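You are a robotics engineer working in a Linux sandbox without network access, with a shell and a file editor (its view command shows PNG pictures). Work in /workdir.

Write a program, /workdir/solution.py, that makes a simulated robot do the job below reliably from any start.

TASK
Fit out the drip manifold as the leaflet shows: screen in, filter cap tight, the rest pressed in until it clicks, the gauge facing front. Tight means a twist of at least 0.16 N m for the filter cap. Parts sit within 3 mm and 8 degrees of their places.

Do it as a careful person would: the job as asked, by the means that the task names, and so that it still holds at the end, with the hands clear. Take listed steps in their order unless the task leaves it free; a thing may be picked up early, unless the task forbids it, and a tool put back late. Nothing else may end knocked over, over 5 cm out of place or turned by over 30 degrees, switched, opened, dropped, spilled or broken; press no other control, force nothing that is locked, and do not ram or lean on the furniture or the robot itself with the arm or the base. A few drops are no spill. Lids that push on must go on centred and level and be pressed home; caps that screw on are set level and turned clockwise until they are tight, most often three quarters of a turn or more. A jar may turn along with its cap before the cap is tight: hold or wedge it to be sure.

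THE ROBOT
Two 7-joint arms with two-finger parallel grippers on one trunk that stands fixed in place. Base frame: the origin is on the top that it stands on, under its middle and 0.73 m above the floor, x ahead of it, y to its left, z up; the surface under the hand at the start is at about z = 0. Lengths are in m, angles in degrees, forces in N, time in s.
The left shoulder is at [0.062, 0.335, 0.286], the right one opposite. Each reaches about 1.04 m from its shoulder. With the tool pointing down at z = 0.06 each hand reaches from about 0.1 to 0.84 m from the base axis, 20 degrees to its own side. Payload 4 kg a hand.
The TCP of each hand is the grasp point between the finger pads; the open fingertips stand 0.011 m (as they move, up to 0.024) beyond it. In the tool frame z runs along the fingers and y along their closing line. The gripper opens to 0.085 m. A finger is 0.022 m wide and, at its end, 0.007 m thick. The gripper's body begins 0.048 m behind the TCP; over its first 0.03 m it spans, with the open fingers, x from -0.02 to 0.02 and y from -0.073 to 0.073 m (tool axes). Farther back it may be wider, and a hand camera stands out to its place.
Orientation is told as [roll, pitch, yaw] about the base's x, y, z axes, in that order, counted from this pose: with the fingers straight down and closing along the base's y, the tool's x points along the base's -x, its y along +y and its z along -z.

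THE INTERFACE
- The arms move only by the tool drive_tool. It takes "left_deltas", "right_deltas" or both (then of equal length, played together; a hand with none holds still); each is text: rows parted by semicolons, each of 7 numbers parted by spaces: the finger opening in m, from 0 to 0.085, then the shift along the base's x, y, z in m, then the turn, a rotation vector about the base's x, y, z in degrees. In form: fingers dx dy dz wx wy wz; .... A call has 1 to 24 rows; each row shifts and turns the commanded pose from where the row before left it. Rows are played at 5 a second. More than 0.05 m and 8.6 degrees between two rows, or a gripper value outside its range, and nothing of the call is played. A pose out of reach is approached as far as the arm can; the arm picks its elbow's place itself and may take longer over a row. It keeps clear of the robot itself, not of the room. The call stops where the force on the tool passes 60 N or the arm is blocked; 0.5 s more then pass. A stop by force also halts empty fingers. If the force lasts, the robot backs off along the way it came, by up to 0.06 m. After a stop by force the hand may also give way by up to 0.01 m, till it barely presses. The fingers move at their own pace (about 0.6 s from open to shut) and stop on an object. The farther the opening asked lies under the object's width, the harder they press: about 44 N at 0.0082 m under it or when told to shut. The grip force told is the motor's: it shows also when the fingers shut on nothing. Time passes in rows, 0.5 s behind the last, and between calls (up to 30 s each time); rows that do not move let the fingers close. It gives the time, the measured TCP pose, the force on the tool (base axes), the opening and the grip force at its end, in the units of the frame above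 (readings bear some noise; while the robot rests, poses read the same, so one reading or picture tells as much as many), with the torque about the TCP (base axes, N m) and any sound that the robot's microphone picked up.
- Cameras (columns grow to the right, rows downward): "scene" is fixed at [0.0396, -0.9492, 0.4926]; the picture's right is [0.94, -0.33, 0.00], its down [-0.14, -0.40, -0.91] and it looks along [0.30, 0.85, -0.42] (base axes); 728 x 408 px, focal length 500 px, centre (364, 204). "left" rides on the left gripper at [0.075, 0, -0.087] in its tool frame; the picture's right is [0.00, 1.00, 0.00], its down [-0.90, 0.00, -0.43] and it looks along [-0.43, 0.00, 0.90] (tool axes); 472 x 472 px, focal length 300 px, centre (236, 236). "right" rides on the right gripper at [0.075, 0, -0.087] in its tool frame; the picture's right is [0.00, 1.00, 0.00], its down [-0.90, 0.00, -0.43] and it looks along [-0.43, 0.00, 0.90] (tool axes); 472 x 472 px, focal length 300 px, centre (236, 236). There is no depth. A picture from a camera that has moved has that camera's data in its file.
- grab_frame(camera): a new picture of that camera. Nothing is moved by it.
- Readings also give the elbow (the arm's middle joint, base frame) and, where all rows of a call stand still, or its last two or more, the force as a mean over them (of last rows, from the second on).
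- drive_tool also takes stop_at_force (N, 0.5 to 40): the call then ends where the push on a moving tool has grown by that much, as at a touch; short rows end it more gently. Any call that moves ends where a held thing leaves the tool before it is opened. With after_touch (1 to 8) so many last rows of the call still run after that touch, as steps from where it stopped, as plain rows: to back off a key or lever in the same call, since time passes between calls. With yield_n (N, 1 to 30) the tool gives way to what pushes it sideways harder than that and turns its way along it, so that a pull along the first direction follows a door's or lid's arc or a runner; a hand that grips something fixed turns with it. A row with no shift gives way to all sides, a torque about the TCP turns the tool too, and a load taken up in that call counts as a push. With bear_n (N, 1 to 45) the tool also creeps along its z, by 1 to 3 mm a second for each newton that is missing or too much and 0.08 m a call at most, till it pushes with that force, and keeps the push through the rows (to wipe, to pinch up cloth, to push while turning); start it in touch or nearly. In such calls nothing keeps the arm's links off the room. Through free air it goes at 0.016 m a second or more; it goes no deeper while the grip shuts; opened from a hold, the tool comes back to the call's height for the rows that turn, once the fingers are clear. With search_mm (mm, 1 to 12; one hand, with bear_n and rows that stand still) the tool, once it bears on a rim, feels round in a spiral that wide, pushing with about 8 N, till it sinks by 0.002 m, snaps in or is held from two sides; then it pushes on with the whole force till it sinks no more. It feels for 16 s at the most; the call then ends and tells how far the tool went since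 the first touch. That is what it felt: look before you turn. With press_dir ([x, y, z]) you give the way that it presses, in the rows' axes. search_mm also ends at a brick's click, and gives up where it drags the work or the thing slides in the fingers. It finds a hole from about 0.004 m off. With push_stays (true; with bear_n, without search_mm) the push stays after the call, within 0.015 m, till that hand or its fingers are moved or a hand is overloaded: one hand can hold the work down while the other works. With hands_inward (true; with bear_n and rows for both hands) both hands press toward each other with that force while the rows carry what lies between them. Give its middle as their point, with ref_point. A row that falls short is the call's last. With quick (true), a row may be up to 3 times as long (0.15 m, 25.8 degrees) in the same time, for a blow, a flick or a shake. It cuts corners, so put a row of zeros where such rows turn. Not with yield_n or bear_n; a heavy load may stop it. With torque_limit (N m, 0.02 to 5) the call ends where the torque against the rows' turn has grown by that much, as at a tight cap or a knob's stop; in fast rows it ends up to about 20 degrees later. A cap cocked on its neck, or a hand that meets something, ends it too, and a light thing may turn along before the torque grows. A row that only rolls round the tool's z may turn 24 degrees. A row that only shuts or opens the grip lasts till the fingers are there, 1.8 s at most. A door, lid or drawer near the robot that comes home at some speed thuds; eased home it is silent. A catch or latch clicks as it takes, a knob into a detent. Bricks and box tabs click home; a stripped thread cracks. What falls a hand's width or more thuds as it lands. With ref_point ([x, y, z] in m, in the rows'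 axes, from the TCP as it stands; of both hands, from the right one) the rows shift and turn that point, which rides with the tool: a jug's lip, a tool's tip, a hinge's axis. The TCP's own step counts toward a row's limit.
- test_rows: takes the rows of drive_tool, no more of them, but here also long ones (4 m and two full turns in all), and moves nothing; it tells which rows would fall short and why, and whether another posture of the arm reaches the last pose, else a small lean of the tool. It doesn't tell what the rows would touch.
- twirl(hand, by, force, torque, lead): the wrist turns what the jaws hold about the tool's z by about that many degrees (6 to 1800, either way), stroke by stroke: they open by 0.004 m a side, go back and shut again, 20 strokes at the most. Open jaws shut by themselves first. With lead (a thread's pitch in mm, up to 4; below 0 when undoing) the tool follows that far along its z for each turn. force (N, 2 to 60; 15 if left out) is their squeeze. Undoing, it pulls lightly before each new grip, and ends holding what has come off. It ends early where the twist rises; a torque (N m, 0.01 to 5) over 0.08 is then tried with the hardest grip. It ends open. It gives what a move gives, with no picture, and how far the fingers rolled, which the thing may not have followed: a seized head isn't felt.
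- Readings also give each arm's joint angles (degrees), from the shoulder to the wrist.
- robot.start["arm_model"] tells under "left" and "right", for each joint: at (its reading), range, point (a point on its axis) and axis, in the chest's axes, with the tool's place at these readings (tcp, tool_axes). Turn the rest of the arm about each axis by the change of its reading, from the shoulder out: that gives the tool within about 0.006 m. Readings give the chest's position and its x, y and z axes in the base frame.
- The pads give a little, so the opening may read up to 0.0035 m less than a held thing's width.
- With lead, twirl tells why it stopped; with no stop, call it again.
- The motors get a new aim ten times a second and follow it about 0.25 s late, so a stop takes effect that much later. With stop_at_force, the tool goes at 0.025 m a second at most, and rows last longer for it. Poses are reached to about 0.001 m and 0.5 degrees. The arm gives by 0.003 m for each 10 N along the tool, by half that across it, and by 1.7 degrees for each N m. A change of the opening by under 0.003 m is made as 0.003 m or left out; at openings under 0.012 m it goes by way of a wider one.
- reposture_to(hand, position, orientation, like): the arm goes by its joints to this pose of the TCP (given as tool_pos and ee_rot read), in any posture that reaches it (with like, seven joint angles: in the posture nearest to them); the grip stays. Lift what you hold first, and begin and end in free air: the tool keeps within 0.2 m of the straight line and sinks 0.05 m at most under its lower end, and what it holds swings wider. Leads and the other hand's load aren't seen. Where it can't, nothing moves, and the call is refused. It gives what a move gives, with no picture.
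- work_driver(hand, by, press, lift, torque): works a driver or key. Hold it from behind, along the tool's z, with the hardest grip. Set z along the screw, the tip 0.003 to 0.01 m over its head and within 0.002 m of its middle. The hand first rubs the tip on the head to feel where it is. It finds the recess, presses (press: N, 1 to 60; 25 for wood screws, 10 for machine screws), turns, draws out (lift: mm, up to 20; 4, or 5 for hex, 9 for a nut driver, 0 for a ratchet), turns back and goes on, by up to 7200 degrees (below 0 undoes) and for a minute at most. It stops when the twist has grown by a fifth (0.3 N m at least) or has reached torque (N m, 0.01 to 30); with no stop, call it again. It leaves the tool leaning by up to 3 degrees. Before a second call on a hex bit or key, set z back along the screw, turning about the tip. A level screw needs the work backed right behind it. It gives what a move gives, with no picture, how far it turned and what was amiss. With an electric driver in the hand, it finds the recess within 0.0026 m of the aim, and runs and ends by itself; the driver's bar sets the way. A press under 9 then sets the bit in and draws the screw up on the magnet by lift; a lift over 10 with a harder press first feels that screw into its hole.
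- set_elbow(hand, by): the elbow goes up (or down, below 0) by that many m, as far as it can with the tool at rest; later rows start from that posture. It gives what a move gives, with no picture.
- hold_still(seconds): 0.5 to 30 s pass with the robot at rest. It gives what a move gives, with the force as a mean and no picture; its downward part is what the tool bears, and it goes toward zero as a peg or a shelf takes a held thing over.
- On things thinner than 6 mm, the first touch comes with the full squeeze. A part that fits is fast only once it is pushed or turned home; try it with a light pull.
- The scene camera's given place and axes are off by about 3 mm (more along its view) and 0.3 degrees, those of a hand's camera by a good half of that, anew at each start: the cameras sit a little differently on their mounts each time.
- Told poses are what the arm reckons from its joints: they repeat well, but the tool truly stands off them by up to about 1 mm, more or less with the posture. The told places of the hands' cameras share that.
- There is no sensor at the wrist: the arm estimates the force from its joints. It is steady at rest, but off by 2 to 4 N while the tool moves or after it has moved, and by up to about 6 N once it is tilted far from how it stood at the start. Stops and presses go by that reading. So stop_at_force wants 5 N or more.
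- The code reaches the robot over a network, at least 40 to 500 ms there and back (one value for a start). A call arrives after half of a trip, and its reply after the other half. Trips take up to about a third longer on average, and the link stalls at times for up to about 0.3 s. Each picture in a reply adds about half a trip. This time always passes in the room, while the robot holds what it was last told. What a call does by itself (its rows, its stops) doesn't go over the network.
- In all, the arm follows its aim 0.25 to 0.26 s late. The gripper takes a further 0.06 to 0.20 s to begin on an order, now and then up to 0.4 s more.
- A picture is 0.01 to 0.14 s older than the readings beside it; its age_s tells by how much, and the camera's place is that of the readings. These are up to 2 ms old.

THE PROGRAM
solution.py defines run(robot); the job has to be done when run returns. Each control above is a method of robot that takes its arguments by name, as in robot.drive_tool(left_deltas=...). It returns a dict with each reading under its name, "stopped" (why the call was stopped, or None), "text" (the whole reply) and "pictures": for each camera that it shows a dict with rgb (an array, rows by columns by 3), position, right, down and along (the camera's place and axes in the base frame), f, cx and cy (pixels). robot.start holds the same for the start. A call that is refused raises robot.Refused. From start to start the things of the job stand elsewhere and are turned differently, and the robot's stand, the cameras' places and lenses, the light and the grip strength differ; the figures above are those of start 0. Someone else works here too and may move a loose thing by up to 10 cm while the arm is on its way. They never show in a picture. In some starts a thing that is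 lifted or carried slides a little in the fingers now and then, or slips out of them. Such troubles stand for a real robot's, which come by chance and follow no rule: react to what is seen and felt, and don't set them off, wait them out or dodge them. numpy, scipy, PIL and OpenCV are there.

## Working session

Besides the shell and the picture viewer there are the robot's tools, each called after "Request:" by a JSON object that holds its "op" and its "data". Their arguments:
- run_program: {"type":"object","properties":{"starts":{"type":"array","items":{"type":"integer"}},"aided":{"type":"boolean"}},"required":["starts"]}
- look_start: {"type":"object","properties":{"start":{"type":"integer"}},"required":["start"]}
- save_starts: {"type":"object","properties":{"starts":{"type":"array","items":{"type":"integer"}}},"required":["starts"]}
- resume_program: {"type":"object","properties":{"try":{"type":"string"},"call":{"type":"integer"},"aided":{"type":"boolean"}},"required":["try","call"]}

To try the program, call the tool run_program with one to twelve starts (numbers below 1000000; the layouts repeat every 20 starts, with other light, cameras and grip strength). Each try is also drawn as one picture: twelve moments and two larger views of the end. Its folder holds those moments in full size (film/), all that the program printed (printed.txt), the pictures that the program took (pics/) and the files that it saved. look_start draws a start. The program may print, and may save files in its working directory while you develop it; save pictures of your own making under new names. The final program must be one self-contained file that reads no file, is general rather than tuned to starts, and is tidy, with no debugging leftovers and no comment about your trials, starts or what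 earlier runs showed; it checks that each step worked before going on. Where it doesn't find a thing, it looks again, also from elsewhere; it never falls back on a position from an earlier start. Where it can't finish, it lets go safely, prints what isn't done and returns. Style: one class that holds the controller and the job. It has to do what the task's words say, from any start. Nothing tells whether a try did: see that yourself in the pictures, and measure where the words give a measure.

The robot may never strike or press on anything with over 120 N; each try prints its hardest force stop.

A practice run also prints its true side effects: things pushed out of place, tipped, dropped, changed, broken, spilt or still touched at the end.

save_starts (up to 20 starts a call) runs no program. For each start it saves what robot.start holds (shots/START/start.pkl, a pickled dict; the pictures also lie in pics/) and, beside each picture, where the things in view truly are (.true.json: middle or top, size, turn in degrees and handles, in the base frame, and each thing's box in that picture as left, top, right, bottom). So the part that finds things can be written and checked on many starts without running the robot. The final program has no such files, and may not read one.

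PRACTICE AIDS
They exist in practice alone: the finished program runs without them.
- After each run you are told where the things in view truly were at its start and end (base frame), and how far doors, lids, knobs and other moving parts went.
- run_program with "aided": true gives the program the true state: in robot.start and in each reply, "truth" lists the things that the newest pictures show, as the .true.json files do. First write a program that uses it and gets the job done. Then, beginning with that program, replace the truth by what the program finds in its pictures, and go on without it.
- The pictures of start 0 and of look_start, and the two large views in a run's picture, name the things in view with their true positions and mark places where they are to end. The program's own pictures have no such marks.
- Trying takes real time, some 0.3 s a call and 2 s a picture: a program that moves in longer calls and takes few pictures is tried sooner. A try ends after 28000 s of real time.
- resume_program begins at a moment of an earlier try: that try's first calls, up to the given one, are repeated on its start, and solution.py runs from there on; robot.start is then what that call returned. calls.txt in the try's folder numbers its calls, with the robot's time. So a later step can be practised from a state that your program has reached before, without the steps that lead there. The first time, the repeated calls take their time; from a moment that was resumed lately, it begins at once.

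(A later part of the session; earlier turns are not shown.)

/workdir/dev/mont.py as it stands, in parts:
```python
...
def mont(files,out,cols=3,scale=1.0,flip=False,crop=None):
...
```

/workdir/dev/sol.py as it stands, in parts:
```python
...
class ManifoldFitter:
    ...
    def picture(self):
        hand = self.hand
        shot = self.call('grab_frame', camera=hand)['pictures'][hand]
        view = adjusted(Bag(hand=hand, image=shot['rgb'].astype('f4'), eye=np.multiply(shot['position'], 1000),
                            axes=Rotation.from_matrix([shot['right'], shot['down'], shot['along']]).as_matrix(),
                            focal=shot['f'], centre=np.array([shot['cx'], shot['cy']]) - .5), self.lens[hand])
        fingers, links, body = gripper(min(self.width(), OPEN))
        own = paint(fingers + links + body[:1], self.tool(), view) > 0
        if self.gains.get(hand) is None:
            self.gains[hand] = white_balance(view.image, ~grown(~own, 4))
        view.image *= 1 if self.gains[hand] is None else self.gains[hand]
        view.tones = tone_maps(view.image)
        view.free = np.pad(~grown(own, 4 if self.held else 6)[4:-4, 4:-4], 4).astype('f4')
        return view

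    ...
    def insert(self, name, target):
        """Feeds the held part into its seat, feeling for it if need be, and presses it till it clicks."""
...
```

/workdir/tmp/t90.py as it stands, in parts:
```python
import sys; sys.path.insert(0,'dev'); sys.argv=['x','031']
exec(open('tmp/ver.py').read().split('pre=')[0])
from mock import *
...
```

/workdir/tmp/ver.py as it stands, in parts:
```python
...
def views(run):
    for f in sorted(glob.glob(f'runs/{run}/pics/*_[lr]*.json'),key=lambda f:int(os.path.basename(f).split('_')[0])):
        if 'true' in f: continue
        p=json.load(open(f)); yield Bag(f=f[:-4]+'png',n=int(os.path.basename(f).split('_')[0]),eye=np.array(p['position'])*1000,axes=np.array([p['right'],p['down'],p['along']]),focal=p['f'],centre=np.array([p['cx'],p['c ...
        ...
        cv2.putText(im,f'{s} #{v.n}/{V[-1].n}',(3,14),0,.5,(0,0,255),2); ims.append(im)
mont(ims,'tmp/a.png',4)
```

Request:
{"op": "run_program", "data": {"starts": [310,312,313,314,315,316,317,318,319,330,331,324]}}

```text
start 310: the program ran to its end; ended at 2023 s after 1047 calls; force stops 0; side effects: none; picture: runs/032_start310/film.png
truly, at the start (base frame, m): drip manifold middle [0.275, 0.13, 0.043], turned -90.0 degrees; filter screen middle [0.363, 0.503, 0.04], turned -163.0 degrees; filter cap middle [0.225, 0.485, 0.025], turned -157.0 degrees; valve handle middle [0.178, 0.366, 0.017], turned -134.0 degrees; pressure gauge middle [0.345, 0.39, 0.045], turned -90.0 degrees; blue dripper middle [0.269, -0.204, 0.018], turned -40.0 degrees; black stopper middle [0.396, -0.095, 0.017], turned 108.0 degrees; yellow dripper middle [0.225, -0.219, 0.03], turned -90.0 degrees; yellow dripper middle [0.392, -0.165, 0.018], turned 86.0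 degrees; blue dripper middle [0.261, -0.122, 0.018], turned -9.0 degrees; green dripper middle [0.41, -0.239, 0.018], turned 110.0 degrees; black stopper middle [0.167, 0.085, 0.017], turned -56.0 degrees; manifold leaflet middle [0.598, 0.13, 0.138], turned -90.0 degrees; manifold work board middle [0.325, 0.13, 0.012], turned -90.0 degrees
truly, at the end (base frame, m): drip manifold middle [0.275, 0.13, 0.043], turned -90.0 degrees; filter cap middle [0.275, 0.208, 0.083], turned 1.0 degrees; green dripper middle [0.525, -0.096, 0.009], turned -146.0 degrees; black stopper middle [0.24, -0.008, 0.07], turned -3.0 degrees; yellow dripper middle [0.24, -0.046, 0.074], turned 29.0 degrees; blue dripper middle [0.628, -0.09, 0.009], turned 28.0 degrees; black stopper middle [0.31, -0.046, 0.07], turned -75.0 degrees; blue cloth middle [0.239, -0.389, 0.017], its own corners [[0.225, -0.384, 0.001], [0.292, -0.405, 0.001], [0.356, -0.356, 0.001], [0.164, -0.334, 0.001]], 28% lying open
Setback: the handle was no longer where it had been seen.
Setback: the gauge slipped out of the fingers.
Setback: no loose gauge is seen.
Setback: the blue slipped out of the fingers.
Setback: the blue cannot be grasped where it is.
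Setback: the green cannot be grasped where it is.
Setback: the blue cannot be grasped where it is.
Setback: the green cannot be grasped where it is.
Setback: no loose gauge is seen.
Not done: gauge at (-12, 0), blue at (62, -35), green at (100, -35)

start 312: the program ran to its end; ended at 881 s after 408 calls; force stops 0; side effects: none; picture: runs/032_start312/film.png
truly, at the start (base frame, m): drip manifold middle [0.326, 0.047, 0.041], turned -15.0 degrees; filter screen middle [0.405, 0.412, 0.04], turned 76.0 degrees; filter cap middle [0.285, 0.43, 0.025], turned -90.0 degrees; valve handle middle [0.21, 0.288, 0.017], turned -88.0 degrees; pressure gauge middle [0.449, 0.287, 0.018], turned 163.0 degrees; blue dripper middle [0.431, -0.21, 0.018], turned 178.0 degrees; green dripper middle [0.299, -0.148, 0.018], turned -102.0 degrees; black stopper middle [0.465, -0.269, 0.017], turned -90.0 degrees; yellow dripper middle [0.308, -0.242, 0.018], turned 130.0 degrees; yellow dripper middle [0.313, -0.304, 0.018], turned 144.0 degrees; blue dripper middle [0.178, -0.329, 0.01], turned 162.0 degrees; green dripper middle [0.386, -0.239, 0.018], turned 139.0 degrees; black stopper middle [0.308, -0.187, 0.017], turned 129.0 degrees; manifold work board middle [0.375, 0.08, 0.012], turned -90.0 degrees; manifold leaflet middle [0.655, 0.061, 0.138], turned -89.0 degrees; blue cloth middle [0.289, -0.439, 0.017], its own corners [[0.275, -0.434, 0.001], [0.342, -0.455, 0.001], [0.406, -0.406, 0.001], [0.214, -0.384, 0.001]], 28% lying open
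truly, at the end (base frame, m): drip manifold middle [0.326, 0.047, 0.041], turned -15.0 degrees; filter cap middle [0.25, 0.066, 0.081], turned -117.0 degrees; valve handle middle [0.19, 0.082, 0.07], turned -15.0 degrees; pressure gauge middle [0.314, 0.05, 0.086], turned -15.0 degrees; blue dripper middle [0.431, 0.055, 0.074], turned 45.0 degrees; green dripper middle [0.468, 0.046, 0.074], turned 46.0 degrees; black stopper middle [0.505, 0.036, 0.07], turned -103.0 degrees; yellow dripper middle [0.487, -0.032, 0.074], turned 45.0 degrees; yellow dripper middle [0.394, 0.065, 0.073], turned 0.0 degrees; blue dripper middle [0.377, -0.003, 0.073], turned -134.0 degrees; green dripper middle [0.413, -0.013, 0.074], turned 74.0 degrees; black stopper middle [0.45, -0.022, 0.069], turned 75.0 degrees; manifold work board middle [0.375, 0.08, 0.012], turned -90.0 degrees; blue cloth middle [0.289, -0.439, 0.017], its own corners [[0.275, -0.434, 0.001], [0.342, -0.455, 0.001], [0.406, -0.406, 0.001], [0.214, -0.384, 0.001]], 28% lying open; manifold leaflet middle [0.655, 0.061, 0.138], turned -89.0 degrees
The manifold is fitted out.

start 313: the program ran to its end; ended at 851 s after 412 calls; force stops 0; side effects: none; picture: runs/032_start313/film.png
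truly, at the start (base frame, m): drip manifold middle [0.325, 0.08, 0.043], turned -90.0 degrees; filter screen middle [0.395, 0.43, 0.04], turned -90.0 degrees; filter cap middle [0.285, 0.43, 0.025], turned -90.0 degrees; valve handle middle [0.222, 0.454, 0.017], turned 131.0 degrees; pressure gauge middle [0.373, 0.383, 0.018], turned 151.0 degrees; blue dripper middle [0.321, -0.253, 0.018], turned -19.0 degrees; green dripper middle [0.177, -0.111, 0.01], turned 162.0 degrees; black stopper middle [0.402, -0.174, 0.017], turned -79.0 degrees; yellow dripper middle [0.275, -0.269, 0.03], turned -90.0 degrees; yellow dripper middle [0.3, -0.199, 0.018], turned -20.0 degrees; blue dripper middle [0.317, -0.315, 0.018], turned -43.0 degrees; green dripper middle [0.431, -0.125, 0.018], turned 33.0 degrees; black stopper middle [0.275, -0.222, 0.026], turned -90.0 degrees; manifold leaflet middle [0.652, 0.064, 0.138], turned -89.0 degrees; manifold work board middle [0.375, 0.08, 0.012], turned -90.0 degrees
truly, at the end (base frame, m): drip manifold middle [0.325, 0.08, 0.043], turned -90.0 degrees; filter cap middle [0.325, 0.158, 0.083], turned 135.0 degrees; valve handle middle [0.325, 0.22, 0.073], turned -90.0 degrees; pressure gauge middle [0.325, 0.092, 0.088], turned -90.0 degrees; blue dripper middle [0.29, 0.018, 0.074], turned -1.0 degrees; green dripper middle [0.36, -0.058, 0.074], turned 150.0 degrees; black stopper middle [0.29, -0.058, 0.07], turned -29.0 degrees; yellow dripper middle [0.36, 0.018, 0.074], turned 60.0 degrees; yellow dripper middle [0.29, -0.096, 0.074], turned 136.0 degrees; blue dripper middle [0.36, -0.02, 0.074], turned -74.0 degrees; green dripper middle [0.29, -0.02, 0.074], turned -32.0 degrees; black stopper middle [0.36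, -0.096, 0.07], turned -44.0 degrees; manifold work board middle [0.375, 0.08, 0.012], turned -90.0 degrees; manifold leaflet middle [0.652, 0.064, 0.138], turned -89.0 degrees
The manifold is fitted out.

start 314: the program ran to its end; ended at 884 s after 417 calls; force stops 0; side effects: none; picture: runs/032_start314/film.png
truly, at the start (base frame, m): drip manifold middle [0.325, 0.08, 0.043], turned -90.0 degrees; filter screen middle [0.378, 0.433, 0.04], turned -110.0 degrees; filter cap middle [0.285, 0.43, 0.025], turned -90.0 degrees; valve handle middle [0.192, 0.455, 0.009], turned 174.0 degrees; pressure gauge middle [0.395, 0.34, 0.045], turned -90.0 degrees; blue dripper middle [0.447, -0.276, 0.018], turned 84.0 degrees; green dripper middle [0.305, -0.166, 0.018], turned -26.0 degrees; black stopper middle [0.456, -0.128, 0.017], turned 43.0 degrees; yellow dripper middle [0.311, -0.292, 0.018], turned 1.0 degrees; yellow dripper middle [0.455, -0.234, 0.018], turned 15.0 degrees; blue dripper middle [0.226, -0.069, 0.018], turned 43.0 degrees; green dripper middle [0.403, -0.209, 0.018], turned -10.0 degrees; black stopper middle [0.312, -0.218, 0.017], turned 90.0 degrees; manifold leaflet middle [0.66, 0.095, 0.138], turned -90.0 degrees; manifold work board middle [0.375, 0.08, 0.012], turned -90.0 degrees; blue cloth middle [0.289, -0.439, 0.017], its own corners [[0.275, -0.434, 0.001], [0.342, -0.455, 0.001], [0.406, -0.406, 0.001], [0.214, -0.384, 0.001]], 28% lying open
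truly, at the end (base frame, m): drip manifold middle [0.325, 0.08, 0.043], turned -90.0 degrees; filter cap middle [0.325, 0.158, 0.083], turned -55.0 degrees; valve handle middle [0.325, 0.22, 0.073], turned -90.0 degrees; pressure gauge middle [0.325, 0.092, 0.088], turned -90.0 degrees; blue dripper middle [0.29, 0.018, 0.074], turned -74.0 degrees; green dripper middle [0.29, -0.02, 0.074], turned -32.0 degrees; black stopper middle [0.29, -0.058, 0.07], turned 14.0 degrees; yellow dripper middle [0.29, -0.096, 0.074], turned -30.0 degrees; yellow dripper middle [0.36, 0.018, 0.074], turned -75.0 degrees; blue dripper middle [0.36, -0.02, 0.074], turned -165.0 degrees; green dripper middle [0.36, -0.058, 0.074], turned -149.0 degrees; black stopper middle [0.36, -0.096, 0.07], turned 0.0 degrees; manifold work board middle [0.375, 0.08, 0.012], turned -90.0 degrees; manifold leaflet middle [0.66, 0.095, 0.138], turned -90.0 degrees; blue cloth middle [0.289, -0.439, 0.017], its own corners [[0.275, -0.434, 0.001], [0.342, -0.455, 0.001], [0.406, -0.406, 0.001], [0.214, -0.384, 0.001]], 28% lying open
The manifold is fitted out.

start 315: the program ran to its end; ended at 884 s after 429 calls; force stops 0; side effects: none; picture: runs/032_start315/film.png
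truly, at the start (base frame, m): drip manifold middle [0.275, 0.08, 0.043], turned -90.0 degrees; filter screen middle [0.345, 0.43, 0.04], turned -90.0 degrees; filter cap middle [0.235, 0.43, 0.025], turned -90.0 degrees; valve handle middle [0.162, 0.316, 0.017], turned 38.0 degrees; pressure gauge middle [0.345, 0.34, 0.045], turned -90.0 degrees; blue dripper middle [0.338, -0.296, 0.018], turned 115.0 degrees; green dripper middle [0.162, -0.072, 0.018], turned 39.0 degrees; black stopper middle [0.39, -0.139, 0.017], turned 85.0 degrees; yellow dripper middle [0.225, -0.269, 0.03], turned -90.0 degrees; yellow dripper middle [0.341, -0.195, 0.018], turned 11.0 degrees; blue dripper middle [0.228, -0.143, 0.018], turned 144.0 degrees; green dripper middle [0.414, -0.176, 0.018], turned 49.0 degrees; black stopper middle [0.258, -0.196, 0.017], turned -32.0 degrees; manifold leaflet middle [0.602, 0.043, 0.138], turned -90.0 degrees; manifold work board middle [0.325, 0.08, 0.012], turned -90.0 degrees; blue cloth middle [0.239, -0.439, 0.017], its own corners [[0.225, -0.434, 0.001], [0.292, -0.455, 0.001], [0.356, -0.406, 0.001], [0.164, -0.384, 0.001]], 28% lying open
truly, at the end (base frame, m): drip manifold middle [0.276, 0.08, 0.043], turned -90.0 degrees; filter cap middle [0.277, 0.158, 0.083], turned -145.0 degrees; valve handle middle [0.277, 0.22, 0.073], turned -90.0 degrees; pressure gauge middle [0.276, 0.092, 0.088], turned -90.0 degrees; blue dripper middle [0.311, -0.02, 0.074], turned -13.0 degrees; green dripper middle [0.241, -0.02, 0.074], turned 1.0 degrees; black stopper middle [0.31, -0.096, 0.07], turned -89.0 degrees; yellow dripper middle [0.311, 0.018, 0.074], turned -91.0 degrees; yellow dripper middle [0.24, -0.096, 0.074], turned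 -32.0 degrees; blue dripper middle [0.241, 0.018, 0.074], turned 0.0 degrees; green dripper middle [0.311, -0.058, 0.074], turned 180.0 degrees; black stopper middle [0.241, -0.058, 0.07], turned -31.0 degrees; manifold work board middle [0.325, 0.08, 0.012], turned -90.0 degrees; manifold leaflet middle [0.602, 0.043, 0.138], turned -90.0 degrees; blue cloth middle [0.239, -0.439, 0.017], its own corners [[0.225, -0.434, 0.001], [0.292, -0.455, 0.001], [0.356, -0.406, 0.001], [0.164, -0.384, 0.001]], 28% lying open
The manifold is fitted out.

start 316: the program ran to its end; ended at 924 s after 438 calls; force stops 0; side effects: none; picture: runs/032_start316/film.png
truly, at the start (base frame, m): drip manifold middle [0.325, 0.08, 0.043], turned -90.0 degrees; filter screen middle [0.395, 0.43, 0.04], turned -90.0 degrees; filter cap middle [0.285, 0.43, 0.025], turned -90.0 degrees; valve handle middle [0.215, 0.36, 0.017], turned -156.0 degrees; pressure gauge middle [0.395, 0.34, 0.045], turned -90.0 degrees; blue dripper middle [0.445, -0.232, 0.019], turned 56.0 degrees; green dripper middle [0.231, 0.01, 0.019], turned -11.0 degrees; black stopper middle [0.382, -0.329, 0.017], turned -15.0 degrees; yellow dripper middle [0.308, -0.257, 0.019], turned -20.0 degrees; yellow dripper middle [0.327, -0.312, 0.019], turned -26.0 degrees; blue dripper middle [0.275, -0.316, 0.03], turned -90.0 degrees; green dripper middle [0.479, -0.164, 0.019], turned 175.0 degrees; black stopper middle [0.24, -0.329, 0.017], turned -51.0 degrees; manifold leaflet middle [0.648, 0.08, 0.138], turned -90.0 degrees; manifold work board middle [0.375, 0.08, 0.012], turned -90.0 degrees; blue cloth middle [0.289, -0.439, 0.017], its own corners [[0.275, -0.434, 0.001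], [0.342, -0.455, 0.001], [0.406, -0.406, 0.001], [0.214, -0.384, 0.001]], 28% lying open
truly, at the end (base frame, m): drip manifold middle [0.325, 0.08, 0.043], turned -90.0 degrees; filter cap middle [0.325, 0.158, 0.083], turned 137.0 degrees; valve handle middle [0.325, 0.22, 0.073], turned -90.0 degrees; pressure gauge middle [0.325, 0.092, 0.088], turned -90.0 degrees; blue dripper middle [0.29, 0.018, 0.074], turned -119.0 degrees; green dripper middle [0.36, -0.058, 0.074], turned -120.0 degrees; black stopper middle [0.29, -0.058, 0.07], turned -18.0 degrees; yellow dripper middle [0.36, 0.018, 0.074], turned -45.0 degrees; yellow dripper middle [0.29, -0.096, 0.074], turned -1.0 degrees; blue dripper middle [0.36, -0.02, 0.074], turned -3.0 degrees; green dripper middle [0.29, -0.02, 0.074], turned -121.0 degrees; black stopper middle [0.36, -0.096, 0.07], turned -150.0 degrees; manifold work board middle [0.375, 0.08, 0.012], turned -90.0 degrees; manifold leaflet middle [0.648, 0.08, 0.138], turned -90.0 degrees; blue cloth middle [0.289, -0.439, 0.017], its own corners [[0.275, -0.434, 0.001], [0.342, -0.455, 0.001], [0.406, -0.406, 0.001], [0.214, -0.384, 0.001]], 28% lying open
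The manifold is fitted out.

start 317: the program ran to its end; ended at 825 s after 401 calls; force stops 0; side effects: none; picture: runs/032_start317/film.png
truly, at the start (base frame, m): drip manifold middle [0.325, 0.13, 0.043], turned -90.0 degrees; filter screen middle [0.395, 0.48, 0.04], turned -90.0 degrees; filter cap middle [0.285, 0.48, 0.025], turned -90.0 degrees; valve handle middle [0.207, 0.424, 0.017], turned -68.0 degrees; pressure gauge middle [0.395, 0.39, 0.045], turned -90.0 degrees; blue dripper middle [0.317, -0.247, 0.019], turned 173.0 degrees; green dripper middle [0.275, -0.125, 0.03], turned -90.0 degrees; black stopper middle [0.404, -0.178, 0.017], turned 20.0 degrees; yellow dripper middle [0.209, 0.026, 0.018], turned -9.0 degrees; yellow dripper middle [0.317, -0.157, 0.018], turned -23.0 degrees; blue dripper middle [0.275, -0.266, 0.03], turned -90.0 degrees; green dripper middle [0.452, -0.162, 0.019], turned -59.0 degrees; black stopper middle [0.197, -0.062, 0.01], turned 169.0 degrees; manifold leaflet middle [0.654, 0.11, 0.138], turned -89.0 degrees; manifold work board middle [0.375, 0.13, 0.012], turned -90.0 degrees
truly, at the end (base frame, m): drip manifold middle [0.325, 0.13, 0.043], turned -90.0 degrees; filter cap middle [0.325, 0.208, 0.083], turned -71.0 degrees; valve handle middle [0.325, 0.27, 0.073], turned -90.0 degrees; pressure gauge middle [0.325, 0.142, 0.088], turned -90.0 degrees; blue dripper middle [0.29, 0.068, 0.074], turned -105.0 degrees; green dripper middle [0.36, -0.008, 0.074], turned -118.0 degrees; black stopper middle [0.29, -0.008, 0.07], turned -45.0 degrees; yellow dripper middle [0.36, 0.068, 0.074], turned 60.0 degrees; yellow dripper middle [0.29, -0.046, 0.074], turned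 -75.0 degrees; blue dripper middle [0.36, 0.03, 0.074], turned 36.0 degrees; green dripper middle [0.29, 0.03, 0.074], turned -60.0 degrees; black stopper middle [0.36, -0.046, 0.07], turned -149.0 degrees; manifold work board middle [0.375, 0.13, 0.012], turned -90.0 degrees; manifold leaflet middle [0.654, 0.11, 0.138], turned -89.0 degrees
The manifold is fitted out.

start 318: the program ran to its end; ended at 1132 s after 451 calls; force stops 0; side effects: none; picture: runs/032_start318/film.png
truly, at the start (base frame, m): drip manifold middle [0.325, 0.03, 0.043], turned -90.0 degrees; filter screen middle [0.407, 0.395, 0.04], turned 118.0 degrees; filter cap middle [0.285, 0.38, 0.025], turned -90.0 degrees; valve handle middle [0.191, 0.261, 0.008], turned -101.0 degrees; pressure gauge middle [0.395, 0.29, 0.045], turned -90.0 degrees; blue dripper middle [0.459, -0.346, 0.018], turned 80.0 degrees; green dripper middle [0.294, -0.195, 0.018], turned 72.0 degrees; black stopper middle [0.391, -0.195, 0.017], turned 36.0 degrees; yellow dripper middle [0.189, -0.141, 0.009], turned -114.0 degrees; yellow dripper middle [0.428, -0.277, 0.018], turned 11.0 degrees; blue dripper middle [0.275, -0.366, 0.03], turned -90.0 degrees; green dripper middle [0.481, -0.206, 0.018], turned 134.0 degrees; black stopper middle [0.315, -0.343, 0.017], turned 46.0 degrees; blue cloth middle [0.289, -0.489, 0.017], its own corners [[0.275, -0.484, 0.001], [0.342, -0.505, 0.001], [0.406, -0.456, 0.001], [0.214, -0.434, 0.001]], 28% lying open; manifold work board middle [0.375, 0.03, 0.012], turned -90.0 degrees; manifold leaflet middle [0.658, 0.043, 0.138], turned -90.0 degrees
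truly, at the end (base frame, m): drip manifold middle [0.325, 0.029, 0.043], turned -90.0 degrees; filter cap middle [0.325, 0.107, 0.083], turned 47.0 degrees; valve handle middle [0.325, 0.169, 0.073], turned 90.0 degrees; pressure gauge middle [0.325, 0.041, 0.088], turned -90.0 degrees; blue dripper middle [0.29, -0.033, 0.074], turned 151.0 degrees; green dripper middle [0.36, -0.109, 0.074], turned -59.0 degrees; black stopper middle [0.36, -0.147, 0.07], turned -30.0 degrees; yellow dripper middle [0.36, -0.033, 0.074], turned 90.0 degrees; yellow dripper middle [0.29, -0.147, 0.074], turned -74.0 degrees; blue dripper middle [0.36, -0.071, 0.074], turned -50.0 degrees; green dripper middle [0.29, -0.071, 0.074], turned -61.0 degrees; black stopper middle [0.29, -0.109, 0.07], turned -1.0 degrees; manifold work board middle [0.375, 0.03, 0.012], turned -90.0 degrees; manifold leaflet middle [0.658, 0.043, 0.138], turned -90.0 degrees
Setback: the handle was no longer where it had been seen.
Setback: the gauge did not go in.
Setback: the blue slipped out of the fingers.
The manifold is fitted out.

start 319: the program ran to its end; ended at 894 s after 427 calls; force stops 0; side effects: none; picture: runs/032_start319/film.png
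truly, at the start (base frame, m): drip manifold middle [0.325, 0.03, 0.043], turned -90.0 degrees; filter screen middle [0.409, 0.396, 0.04], turned 1.0 degrees; filter cap middle [0.285, 0.38, 0.025], turned -90.0 degrees; pressure gauge middle [0.395, 0.29, 0.045], turned -90.0 degrees; blue dripper middle [0.451, -0.295, 0.018], turned 118.0 degrees; green dripper middle [0.225, -0.09, 0.018], turned 105.0 degrees; black stopper middle [0.426, -0.221, 0.017], turned 57.0 degrees; yellow dripper middle [0.274, -0.271, 0.03], turned 75.0 degrees; yellow dripper middle [0.399, -0.353, 0.018], turned 2.0 degrees; blue dripper middle [0.194, -0.404, 0.01], turned -126.0 degrees; green dripper middle [0.329, -0.294, 0.019], turned -25.0 degrees; manifold leaflet middle [0.657, 0.098, 0.138], turned -90.0 degrees; manifold work board middle [0.375, 0.03, 0.012], turned -90.0 degrees; blue cloth middle [0.289, -0.489, 0.017], its own corners [[0.275, -0.484, 0.001], [0.342, -0.505, 0.001], [0.406, -0.456, 0.001], [0.214, -0.434, 0.001]], 28% lying open
truly, at the end (base frame, m): drip manifold middle [0.325, 0.03, 0.043], turned -90.0 degrees; filter cap middle [0.326, 0.108, 0.083], turned 46.0 degrees; valve handle middle [0.326, 0.17, 0.073], turned 90.0 degrees; pressure gauge middle [0.326, 0.042, 0.088], turned -90.0 degrees; blue dripper middle [0.29, -0.032, 0.074], turned -1.0 degrees; green dripper middle [0.36, -0.108, 0.074], turned 30.0 degrees; black stopper middle [0.36, -0.146, 0.07], turned 29.0 degrees; yellow dripper middle [0.36, -0.032, 0.074], turned -169.0 degrees; yellow dripper middle [0.29, -0.146, 0.074], turned -1.0 degrees; blue dripper middle [0.36, -0.07, 0.074], turned -31.0 degrees; green dripper middle [0.29, -0.07, 0.074], turned 119.0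 degrees; black stopper middle [0.29, -0.108, 0.07], turned 15.0 degrees; manifold work board middle [0.375, 0.03, 0.012], turned -90.0 degrees; blue cloth middle [0.289, -0.489, 0.017], its own corners [[0.275, -0.484, 0.001], [0.342, -0.505, 0.001], [0.406, -0.456, 0.001], [0.214, -0.434, 0.001]], 28% lying open; manifold leaflet middle [0.657, 0.098, 0.138], turned -90.0 degrees
The manifold is fitted out.

start 330: the program ran to its end; ended at 1086 s after 472 calls; force stops 0; side effects: none; picture: runs/032_start330/film.png
truly, at the start (base frame, m): drip manifold middle [0.275, 0.13, 0.043], turned -90.0 degrees; filter screen middle [0.363, 0.503, 0.04], turned -163.0 degrees; filter cap middle [0.225, 0.485, 0.025], turned -157.0 degrees; valve handle middle [0.178, 0.366, 0.017], turned -134.0 degrees; pressure gauge middle [0.345, 0.39, 0.045], turned -90.0 degrees; blue dripper middle [0.269, -0.204, 0.018], turned -40.0 degrees; green dripper middle [0.157, -0.06, 0.018], turned 128.0 degrees; black stopper middle [0.396, -0.095, 0.017], turned 108.0 degrees; yellow dripper middle [0.225, -0.219, 0.03], turned -90.0 degrees; yellow dripper middle [0.392, -0.165, 0.018], turned 86.0 degrees; blue dripper middle [0.261, -0.122, 0.018], turned -9.0 degrees; green dripper middle [0.41, -0.239, 0.018], turned 110.0 degrees; black stopper middle [0.167, 0.085, 0.017], turned -56.0 degrees; manifold work board middle [0.325, 0.13, 0.012], turned -90.0 degrees; manifold leaflet middle [0.598, 0.13, 0.138], turned -90.0 degrees
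truly, at the end (base frame, m): drip manifold middle [0.275, 0.13, 0.043], turned -90.0 degrees; filter cap middle [0.275, 0.208, 0.083], turned 167.0 degrees; valve handle middle [0.275, 0.27, 0.073], turned 90.0 degrees; pressure gauge middle [0.275, 0.142, 0.088], turned -89.0 degrees; blue dripper middle [0.24, 0.068, 0.074], turned 120.0 degrees; green dripper middle [0.31, -0.008, 0.074], turned -88.0 degrees; black stopper middle [0.24, -0.008, 0.07], turned -18.0 degrees; yellow dripper middle [0.31, 0.068, 0.074], turned 30.0 degrees; yellow dripper middle [0.24, -0.046, 0.074], turned 30.0 degrees; blue dripper middle [0.31, 0.03, 0.074], turned 135.0 degrees; green dripper middle [0.24, 0.03, 0.074], turned -46.0 degrees; black stopper middle [0.31, -0.046, 0.07], turned -44.0 degrees; manifold leaflet middle [0.598, 0.13, 0.138], turned -90.0 degrees; manifold work board middle [0.325, 0.13, 0.012], turned -90.0 degrees; blue cloth middle [0.239, -0.389, 0.017], its own corners [[0.225, -0.384, 0.001], [0.292, -0.405, 0.001], [0.356, -0.356, 0.001], [0.164, -0.334, 0.001]], 28% lying open
Setback: the blue slipped out of the fingers.
The manifold is fitted out.

start 331: the program ran to its end; ended at 932 s after 430 calls; force stops 0; side effects: none; picture: runs/032_start331/film.png
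truly, at the start (base frame, m): drip manifold middle [0.275, 0.08, 0.043], turned -90.0 degrees; filter screen middle [0.345, 0.43, 0.04], turned -90.0 degrees; filter cap middle [0.235, 0.43, 0.025], turned -90.0 degrees; pressure gauge middle [0.345, 0.34, 0.045], turned -90.0 degrees; blue dripper middle [0.37, -0.284, 0.018], turned -24.0 degrees; black stopper middle [0.411, -0.242, 0.017], turned 77.0 degrees; yellow dripper middle [0.166, -0.329, 0.018], turned 16.0 degrees; yellow dripper middle [0.271, -0.142, 0.018], turned 92.0 degrees; blue dripper middle [0.254, -0.308, 0.02], turned 28.0 degrees; green dripper middle [0.268, -0.259, 0.018], turned 148.0 degrees; black stopper middle [0.253, -0.181, 0.017], turned 121.0 degrees; manifold leaflet middle [0.602, 0.052, 0.138], turned -89.0 degrees; manifold work board middle [0.325, 0.08, 0.012], turned -90.0 degrees
truly, at the end (base frame, m): drip manifold middle [0.275, 0.08, 0.043], turned -90.0 degrees; filter cap middle [0.275, 0.158, 0.083], turned 165.0 degrees; valve handle middle [0.275, 0.22, 0.073], turned 90.0 degrees; pressure gauge middle [0.275, 0.092, 0.088], turned -90.0 degrees; blue dripper middle [0.31, -0.02, 0.074], turned -89.0 degrees; green dripper middle [0.31, -0.058, 0.074], turned -60.0 degrees; black stopper middle [0.31, -0.096, 0.07], turned -90.0 degrees; yellow dripper middle [0.31, 0.018, 0.074], turned -42.0 degrees; yellow dripper middle [0.24, -0.096, 0.074], turned 0.0 degrees; blue dripper middle [0.24, 0.018, 0.074], turned -15.0 degrees; green dripper middle [0.24, -0.02, 0.074], turned 59.0 degrees; black stopper middle [0.24, -0.058, 0.07], turned 0.0 degrees; manifold work board middle [0.325, 0.08, 0.012], turned -90.0 degrees; manifold leaflet middle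 [0.602, 0.052, 0.138], turned -89.0 degrees; blue cloth middle [0.239, -0.439, 0.017], its own corners [[0.225, -0.434, 0.001], [0.292, -0.455, 0.001], [0.356, -0.406, 0.001], [0.164, -0.384, 0.001]], 28% lying open
The manifold is fitted out.

start 324: the program ran to its end; ended at 1741 s after 764 calls; force stops 0; side effects: none; picture: runs/032_start324/film.png
truly, at the start (base frame, m): drip manifold middle [0.275, 0.03, 0.043], turned -90.0 degrees; filter screen middle [0.354, 0.36, 0.04], turned -100.0 degrees; filter cap middle [0.245, 0.363, 0.025], turned -114.0 degrees; valve handle middle [0.169, 0.254, 0.017], turned -143.0 degrees; pressure gauge middle [0.345, 0.29, 0.045], turned -90.0 degrees; blue dripper middle [0.407, -0.253, 0.019], turned 55.0 degrees; green dripper middle [0.129, -0.144, 0.01], turned -164.0 degrees; black stopper middle [0.374, -0.298, 0.017], turned 0.0 degrees; yellow dripper middle [0.254, -0.315, 0.019], turned 54.0 degrees; yellow dripper middle [0.383, -0.193, 0.019], turned 30.0 degrees; blue dripper middle [0.126, -0.091, 0.01], turned -28.0 degrees; green dripper middle [0.364, -0.363, 0.019], turned 19.0 degrees; black stopper middle [0.166, -0.003, 0.017], turned 57.0 degrees; manifold leaflet middle [0.608, 0.031, 0.138], turned -90.0 degrees; manifold work board middle [0.325, 0.03, 0.012], turned -90.0 degrees
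truly, at the end (base frame, m): drip manifold middle [0.263, 0.028, 0.043], turned -88.0 degrees; filter cap middle [0.26, 0.106, 0.083], turned -159.0 degrees; valve handle middle [0.258, 0.168, 0.073], turned -88.0 degrees; pressure gauge middle [0.263, 0.04, 0.088], turned -86.0 degrees; blue dripper middle [0.23, -0.035, 0.074], turned 167.0 degrees; green dripper middle [0.303, -0.109, 0.074], turned -58.0 degrees; black stopper middle [0.304, -0.147, 0.07], turned 32.0 degrees; yellow dripper middle [0.234, -0.149, 0.074], turned -148.0 degrees; yellow dripper middle [0.3, -0.033, 0.074], turned 31.0 degrees; blue dripper middle [0.301, -0.071, 0.074], turned 2.0 degrees; green dripper middle [0.231, -0.073, 0.074], turned -58.0 degrees; black stopper middle [0.233, -0.111, 0.07], turned 0.0 degrees; manifold work board middle [0.325, 0.03, 0.012], turned -90.0 degrees; blue cloth middle [0.239, -0.489, 0.017], its own corners [[0.225, -0.484, 0.001], [0.292, -0.505, 0.001], [0.356, -0.456, 0.001], [0.164, -0.434, 0.001]], 28% lying open; manifold leaflet middle [0.608, 0.031, 0.138], turned -90.0 degrees
Setback: 45.81 is not a number from 1 to 45.
Setback: 45.36 is not a number from 1 to 45.
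Setback: 45.81 is not a number from 1 to 45.
Setback: the gauge did not click and may be beside its seat.
Setback: 45.63 is not a number from 1 to 45.
Setback: the gauge slipped out of the fingers.
Setback: 46.17 is not a number from 1 to 45.
Setback: the gauge slipped out of the fingers.
Setback: the yellow slipped out of the fingers.
Setback: the manifold is not where it was.
The manifold is fitted out.
```

```bash
cd /workdir; awk '{print $2, $4}' runs/032_start310/calls.txt | awk 'NR%1==0' | grep -n twirl; ls runs/032_start310/pics | wc -l; ls runs/032_start310/film; head -3 runs/032_start310/calls.txt
```

```text
95:245.6 twirl
96:270.5 twirl
620
00_0s.png
01_56s.png
02_93s.png
03_159s.png
04_342s.png
05_478s.png
06_734s.png
07_958s.png
08_1179s.png
09_1452s.png
10_1698s.png
11_2023s.png
1 1.2 s set_elbow
2 3.7 s drive_tool
3 7.0 s drive_tool
```

View /workdir/runs/032_start310/film.png

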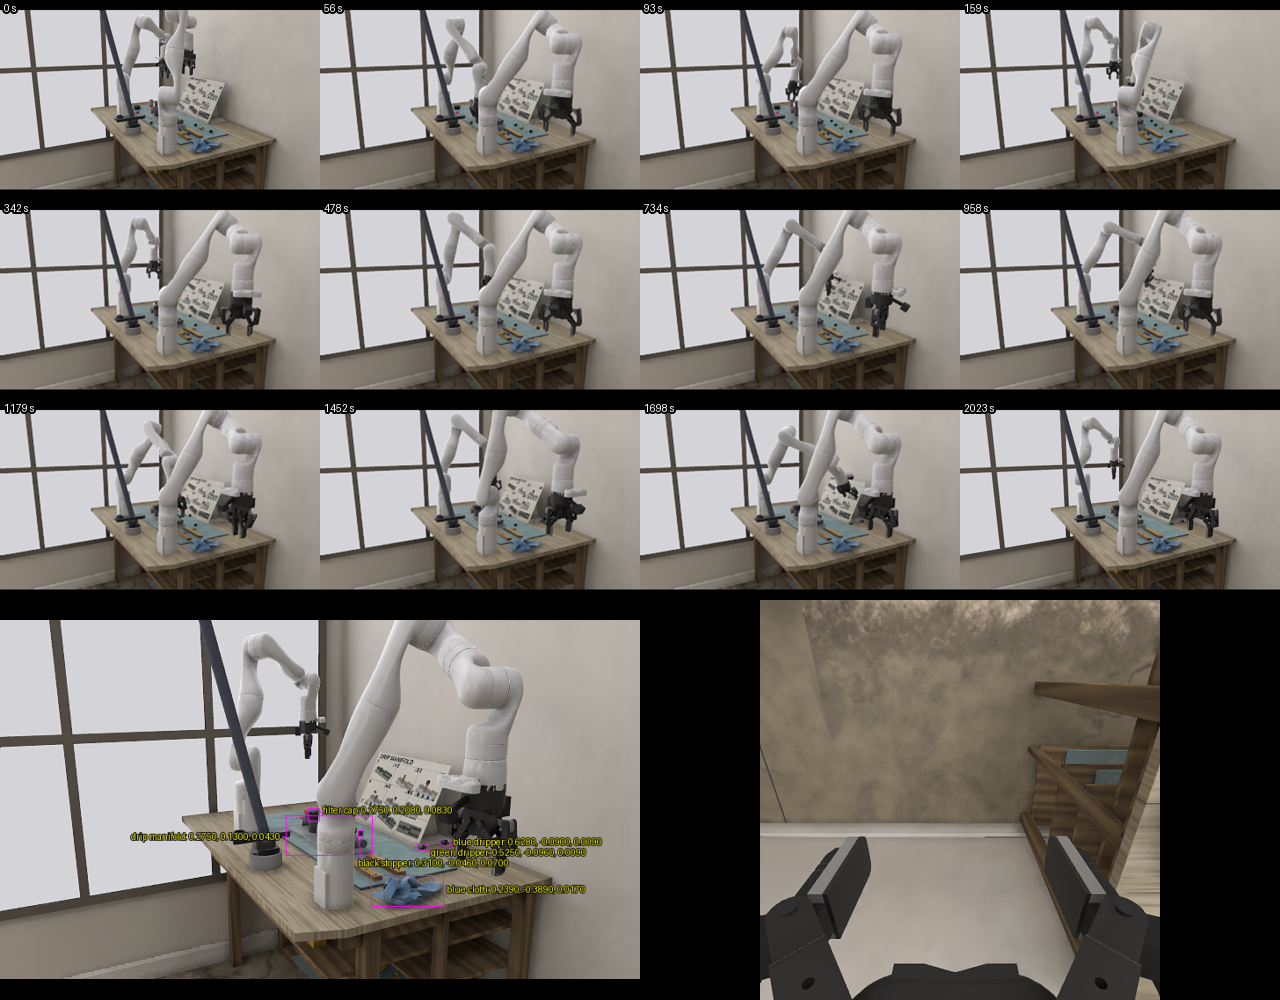

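```bash
cd /workdir; python3 - <<'E'
import sys; sys.path.insert(0,'dev'); sys.argv=['x','031']
exec(open('tmp/ver.py').read().split('pre=')[0])
V=list(views('032_start310')); calls=[l.split() for l in open('runs/032_start310/calls.txt')]
G=[c for c in calls if c[3]=='grab_frame']; print(len(V),len(G))
V=V[-len(G):] if len(V)>len(G) else V
print([(v.n,int(float(g[1]))) for v,g in zip(V,G) if 290<float(g[1])<520])
S=[(v,g) for v,g in zip(V,G) if 345<float(g[1])][:20]; ims=[]
for v,g in S:
    im=cv2.resize(cv2.imread(v.f)[::-1,::-1],(300,300),interpolation=cv2.INTER_AREA); cv2.putText(im,f'#{v.n} {g[1]}',(3,14),0,.5,(0,0,255),2); ims.append(im)
mont(ims,'tmp/a.png',5)
E
```

```text
309 307
[(138, 302), (140, 304), (142, 310), (155, 332), (157, 333), (163, 351), (176, 375), (178, 376), (180, 382), (187, 392), (196, 405), (198, 407), (200, 411), (207, 421), (209, 424), (212, 427), (215, 431), (217, 433), (220, 438), (222, 440), (224, 444), (227, 448), (229, 449), (232, 453), (234, 456), (237, 460), (242, 472), (244, 474), (248, 479), (250, 482), (252, 486), (255, 494), (257, 497), (260, 502), (263, 506), (266, 510), (268, 512), (270, 515), (272, 518)]
```

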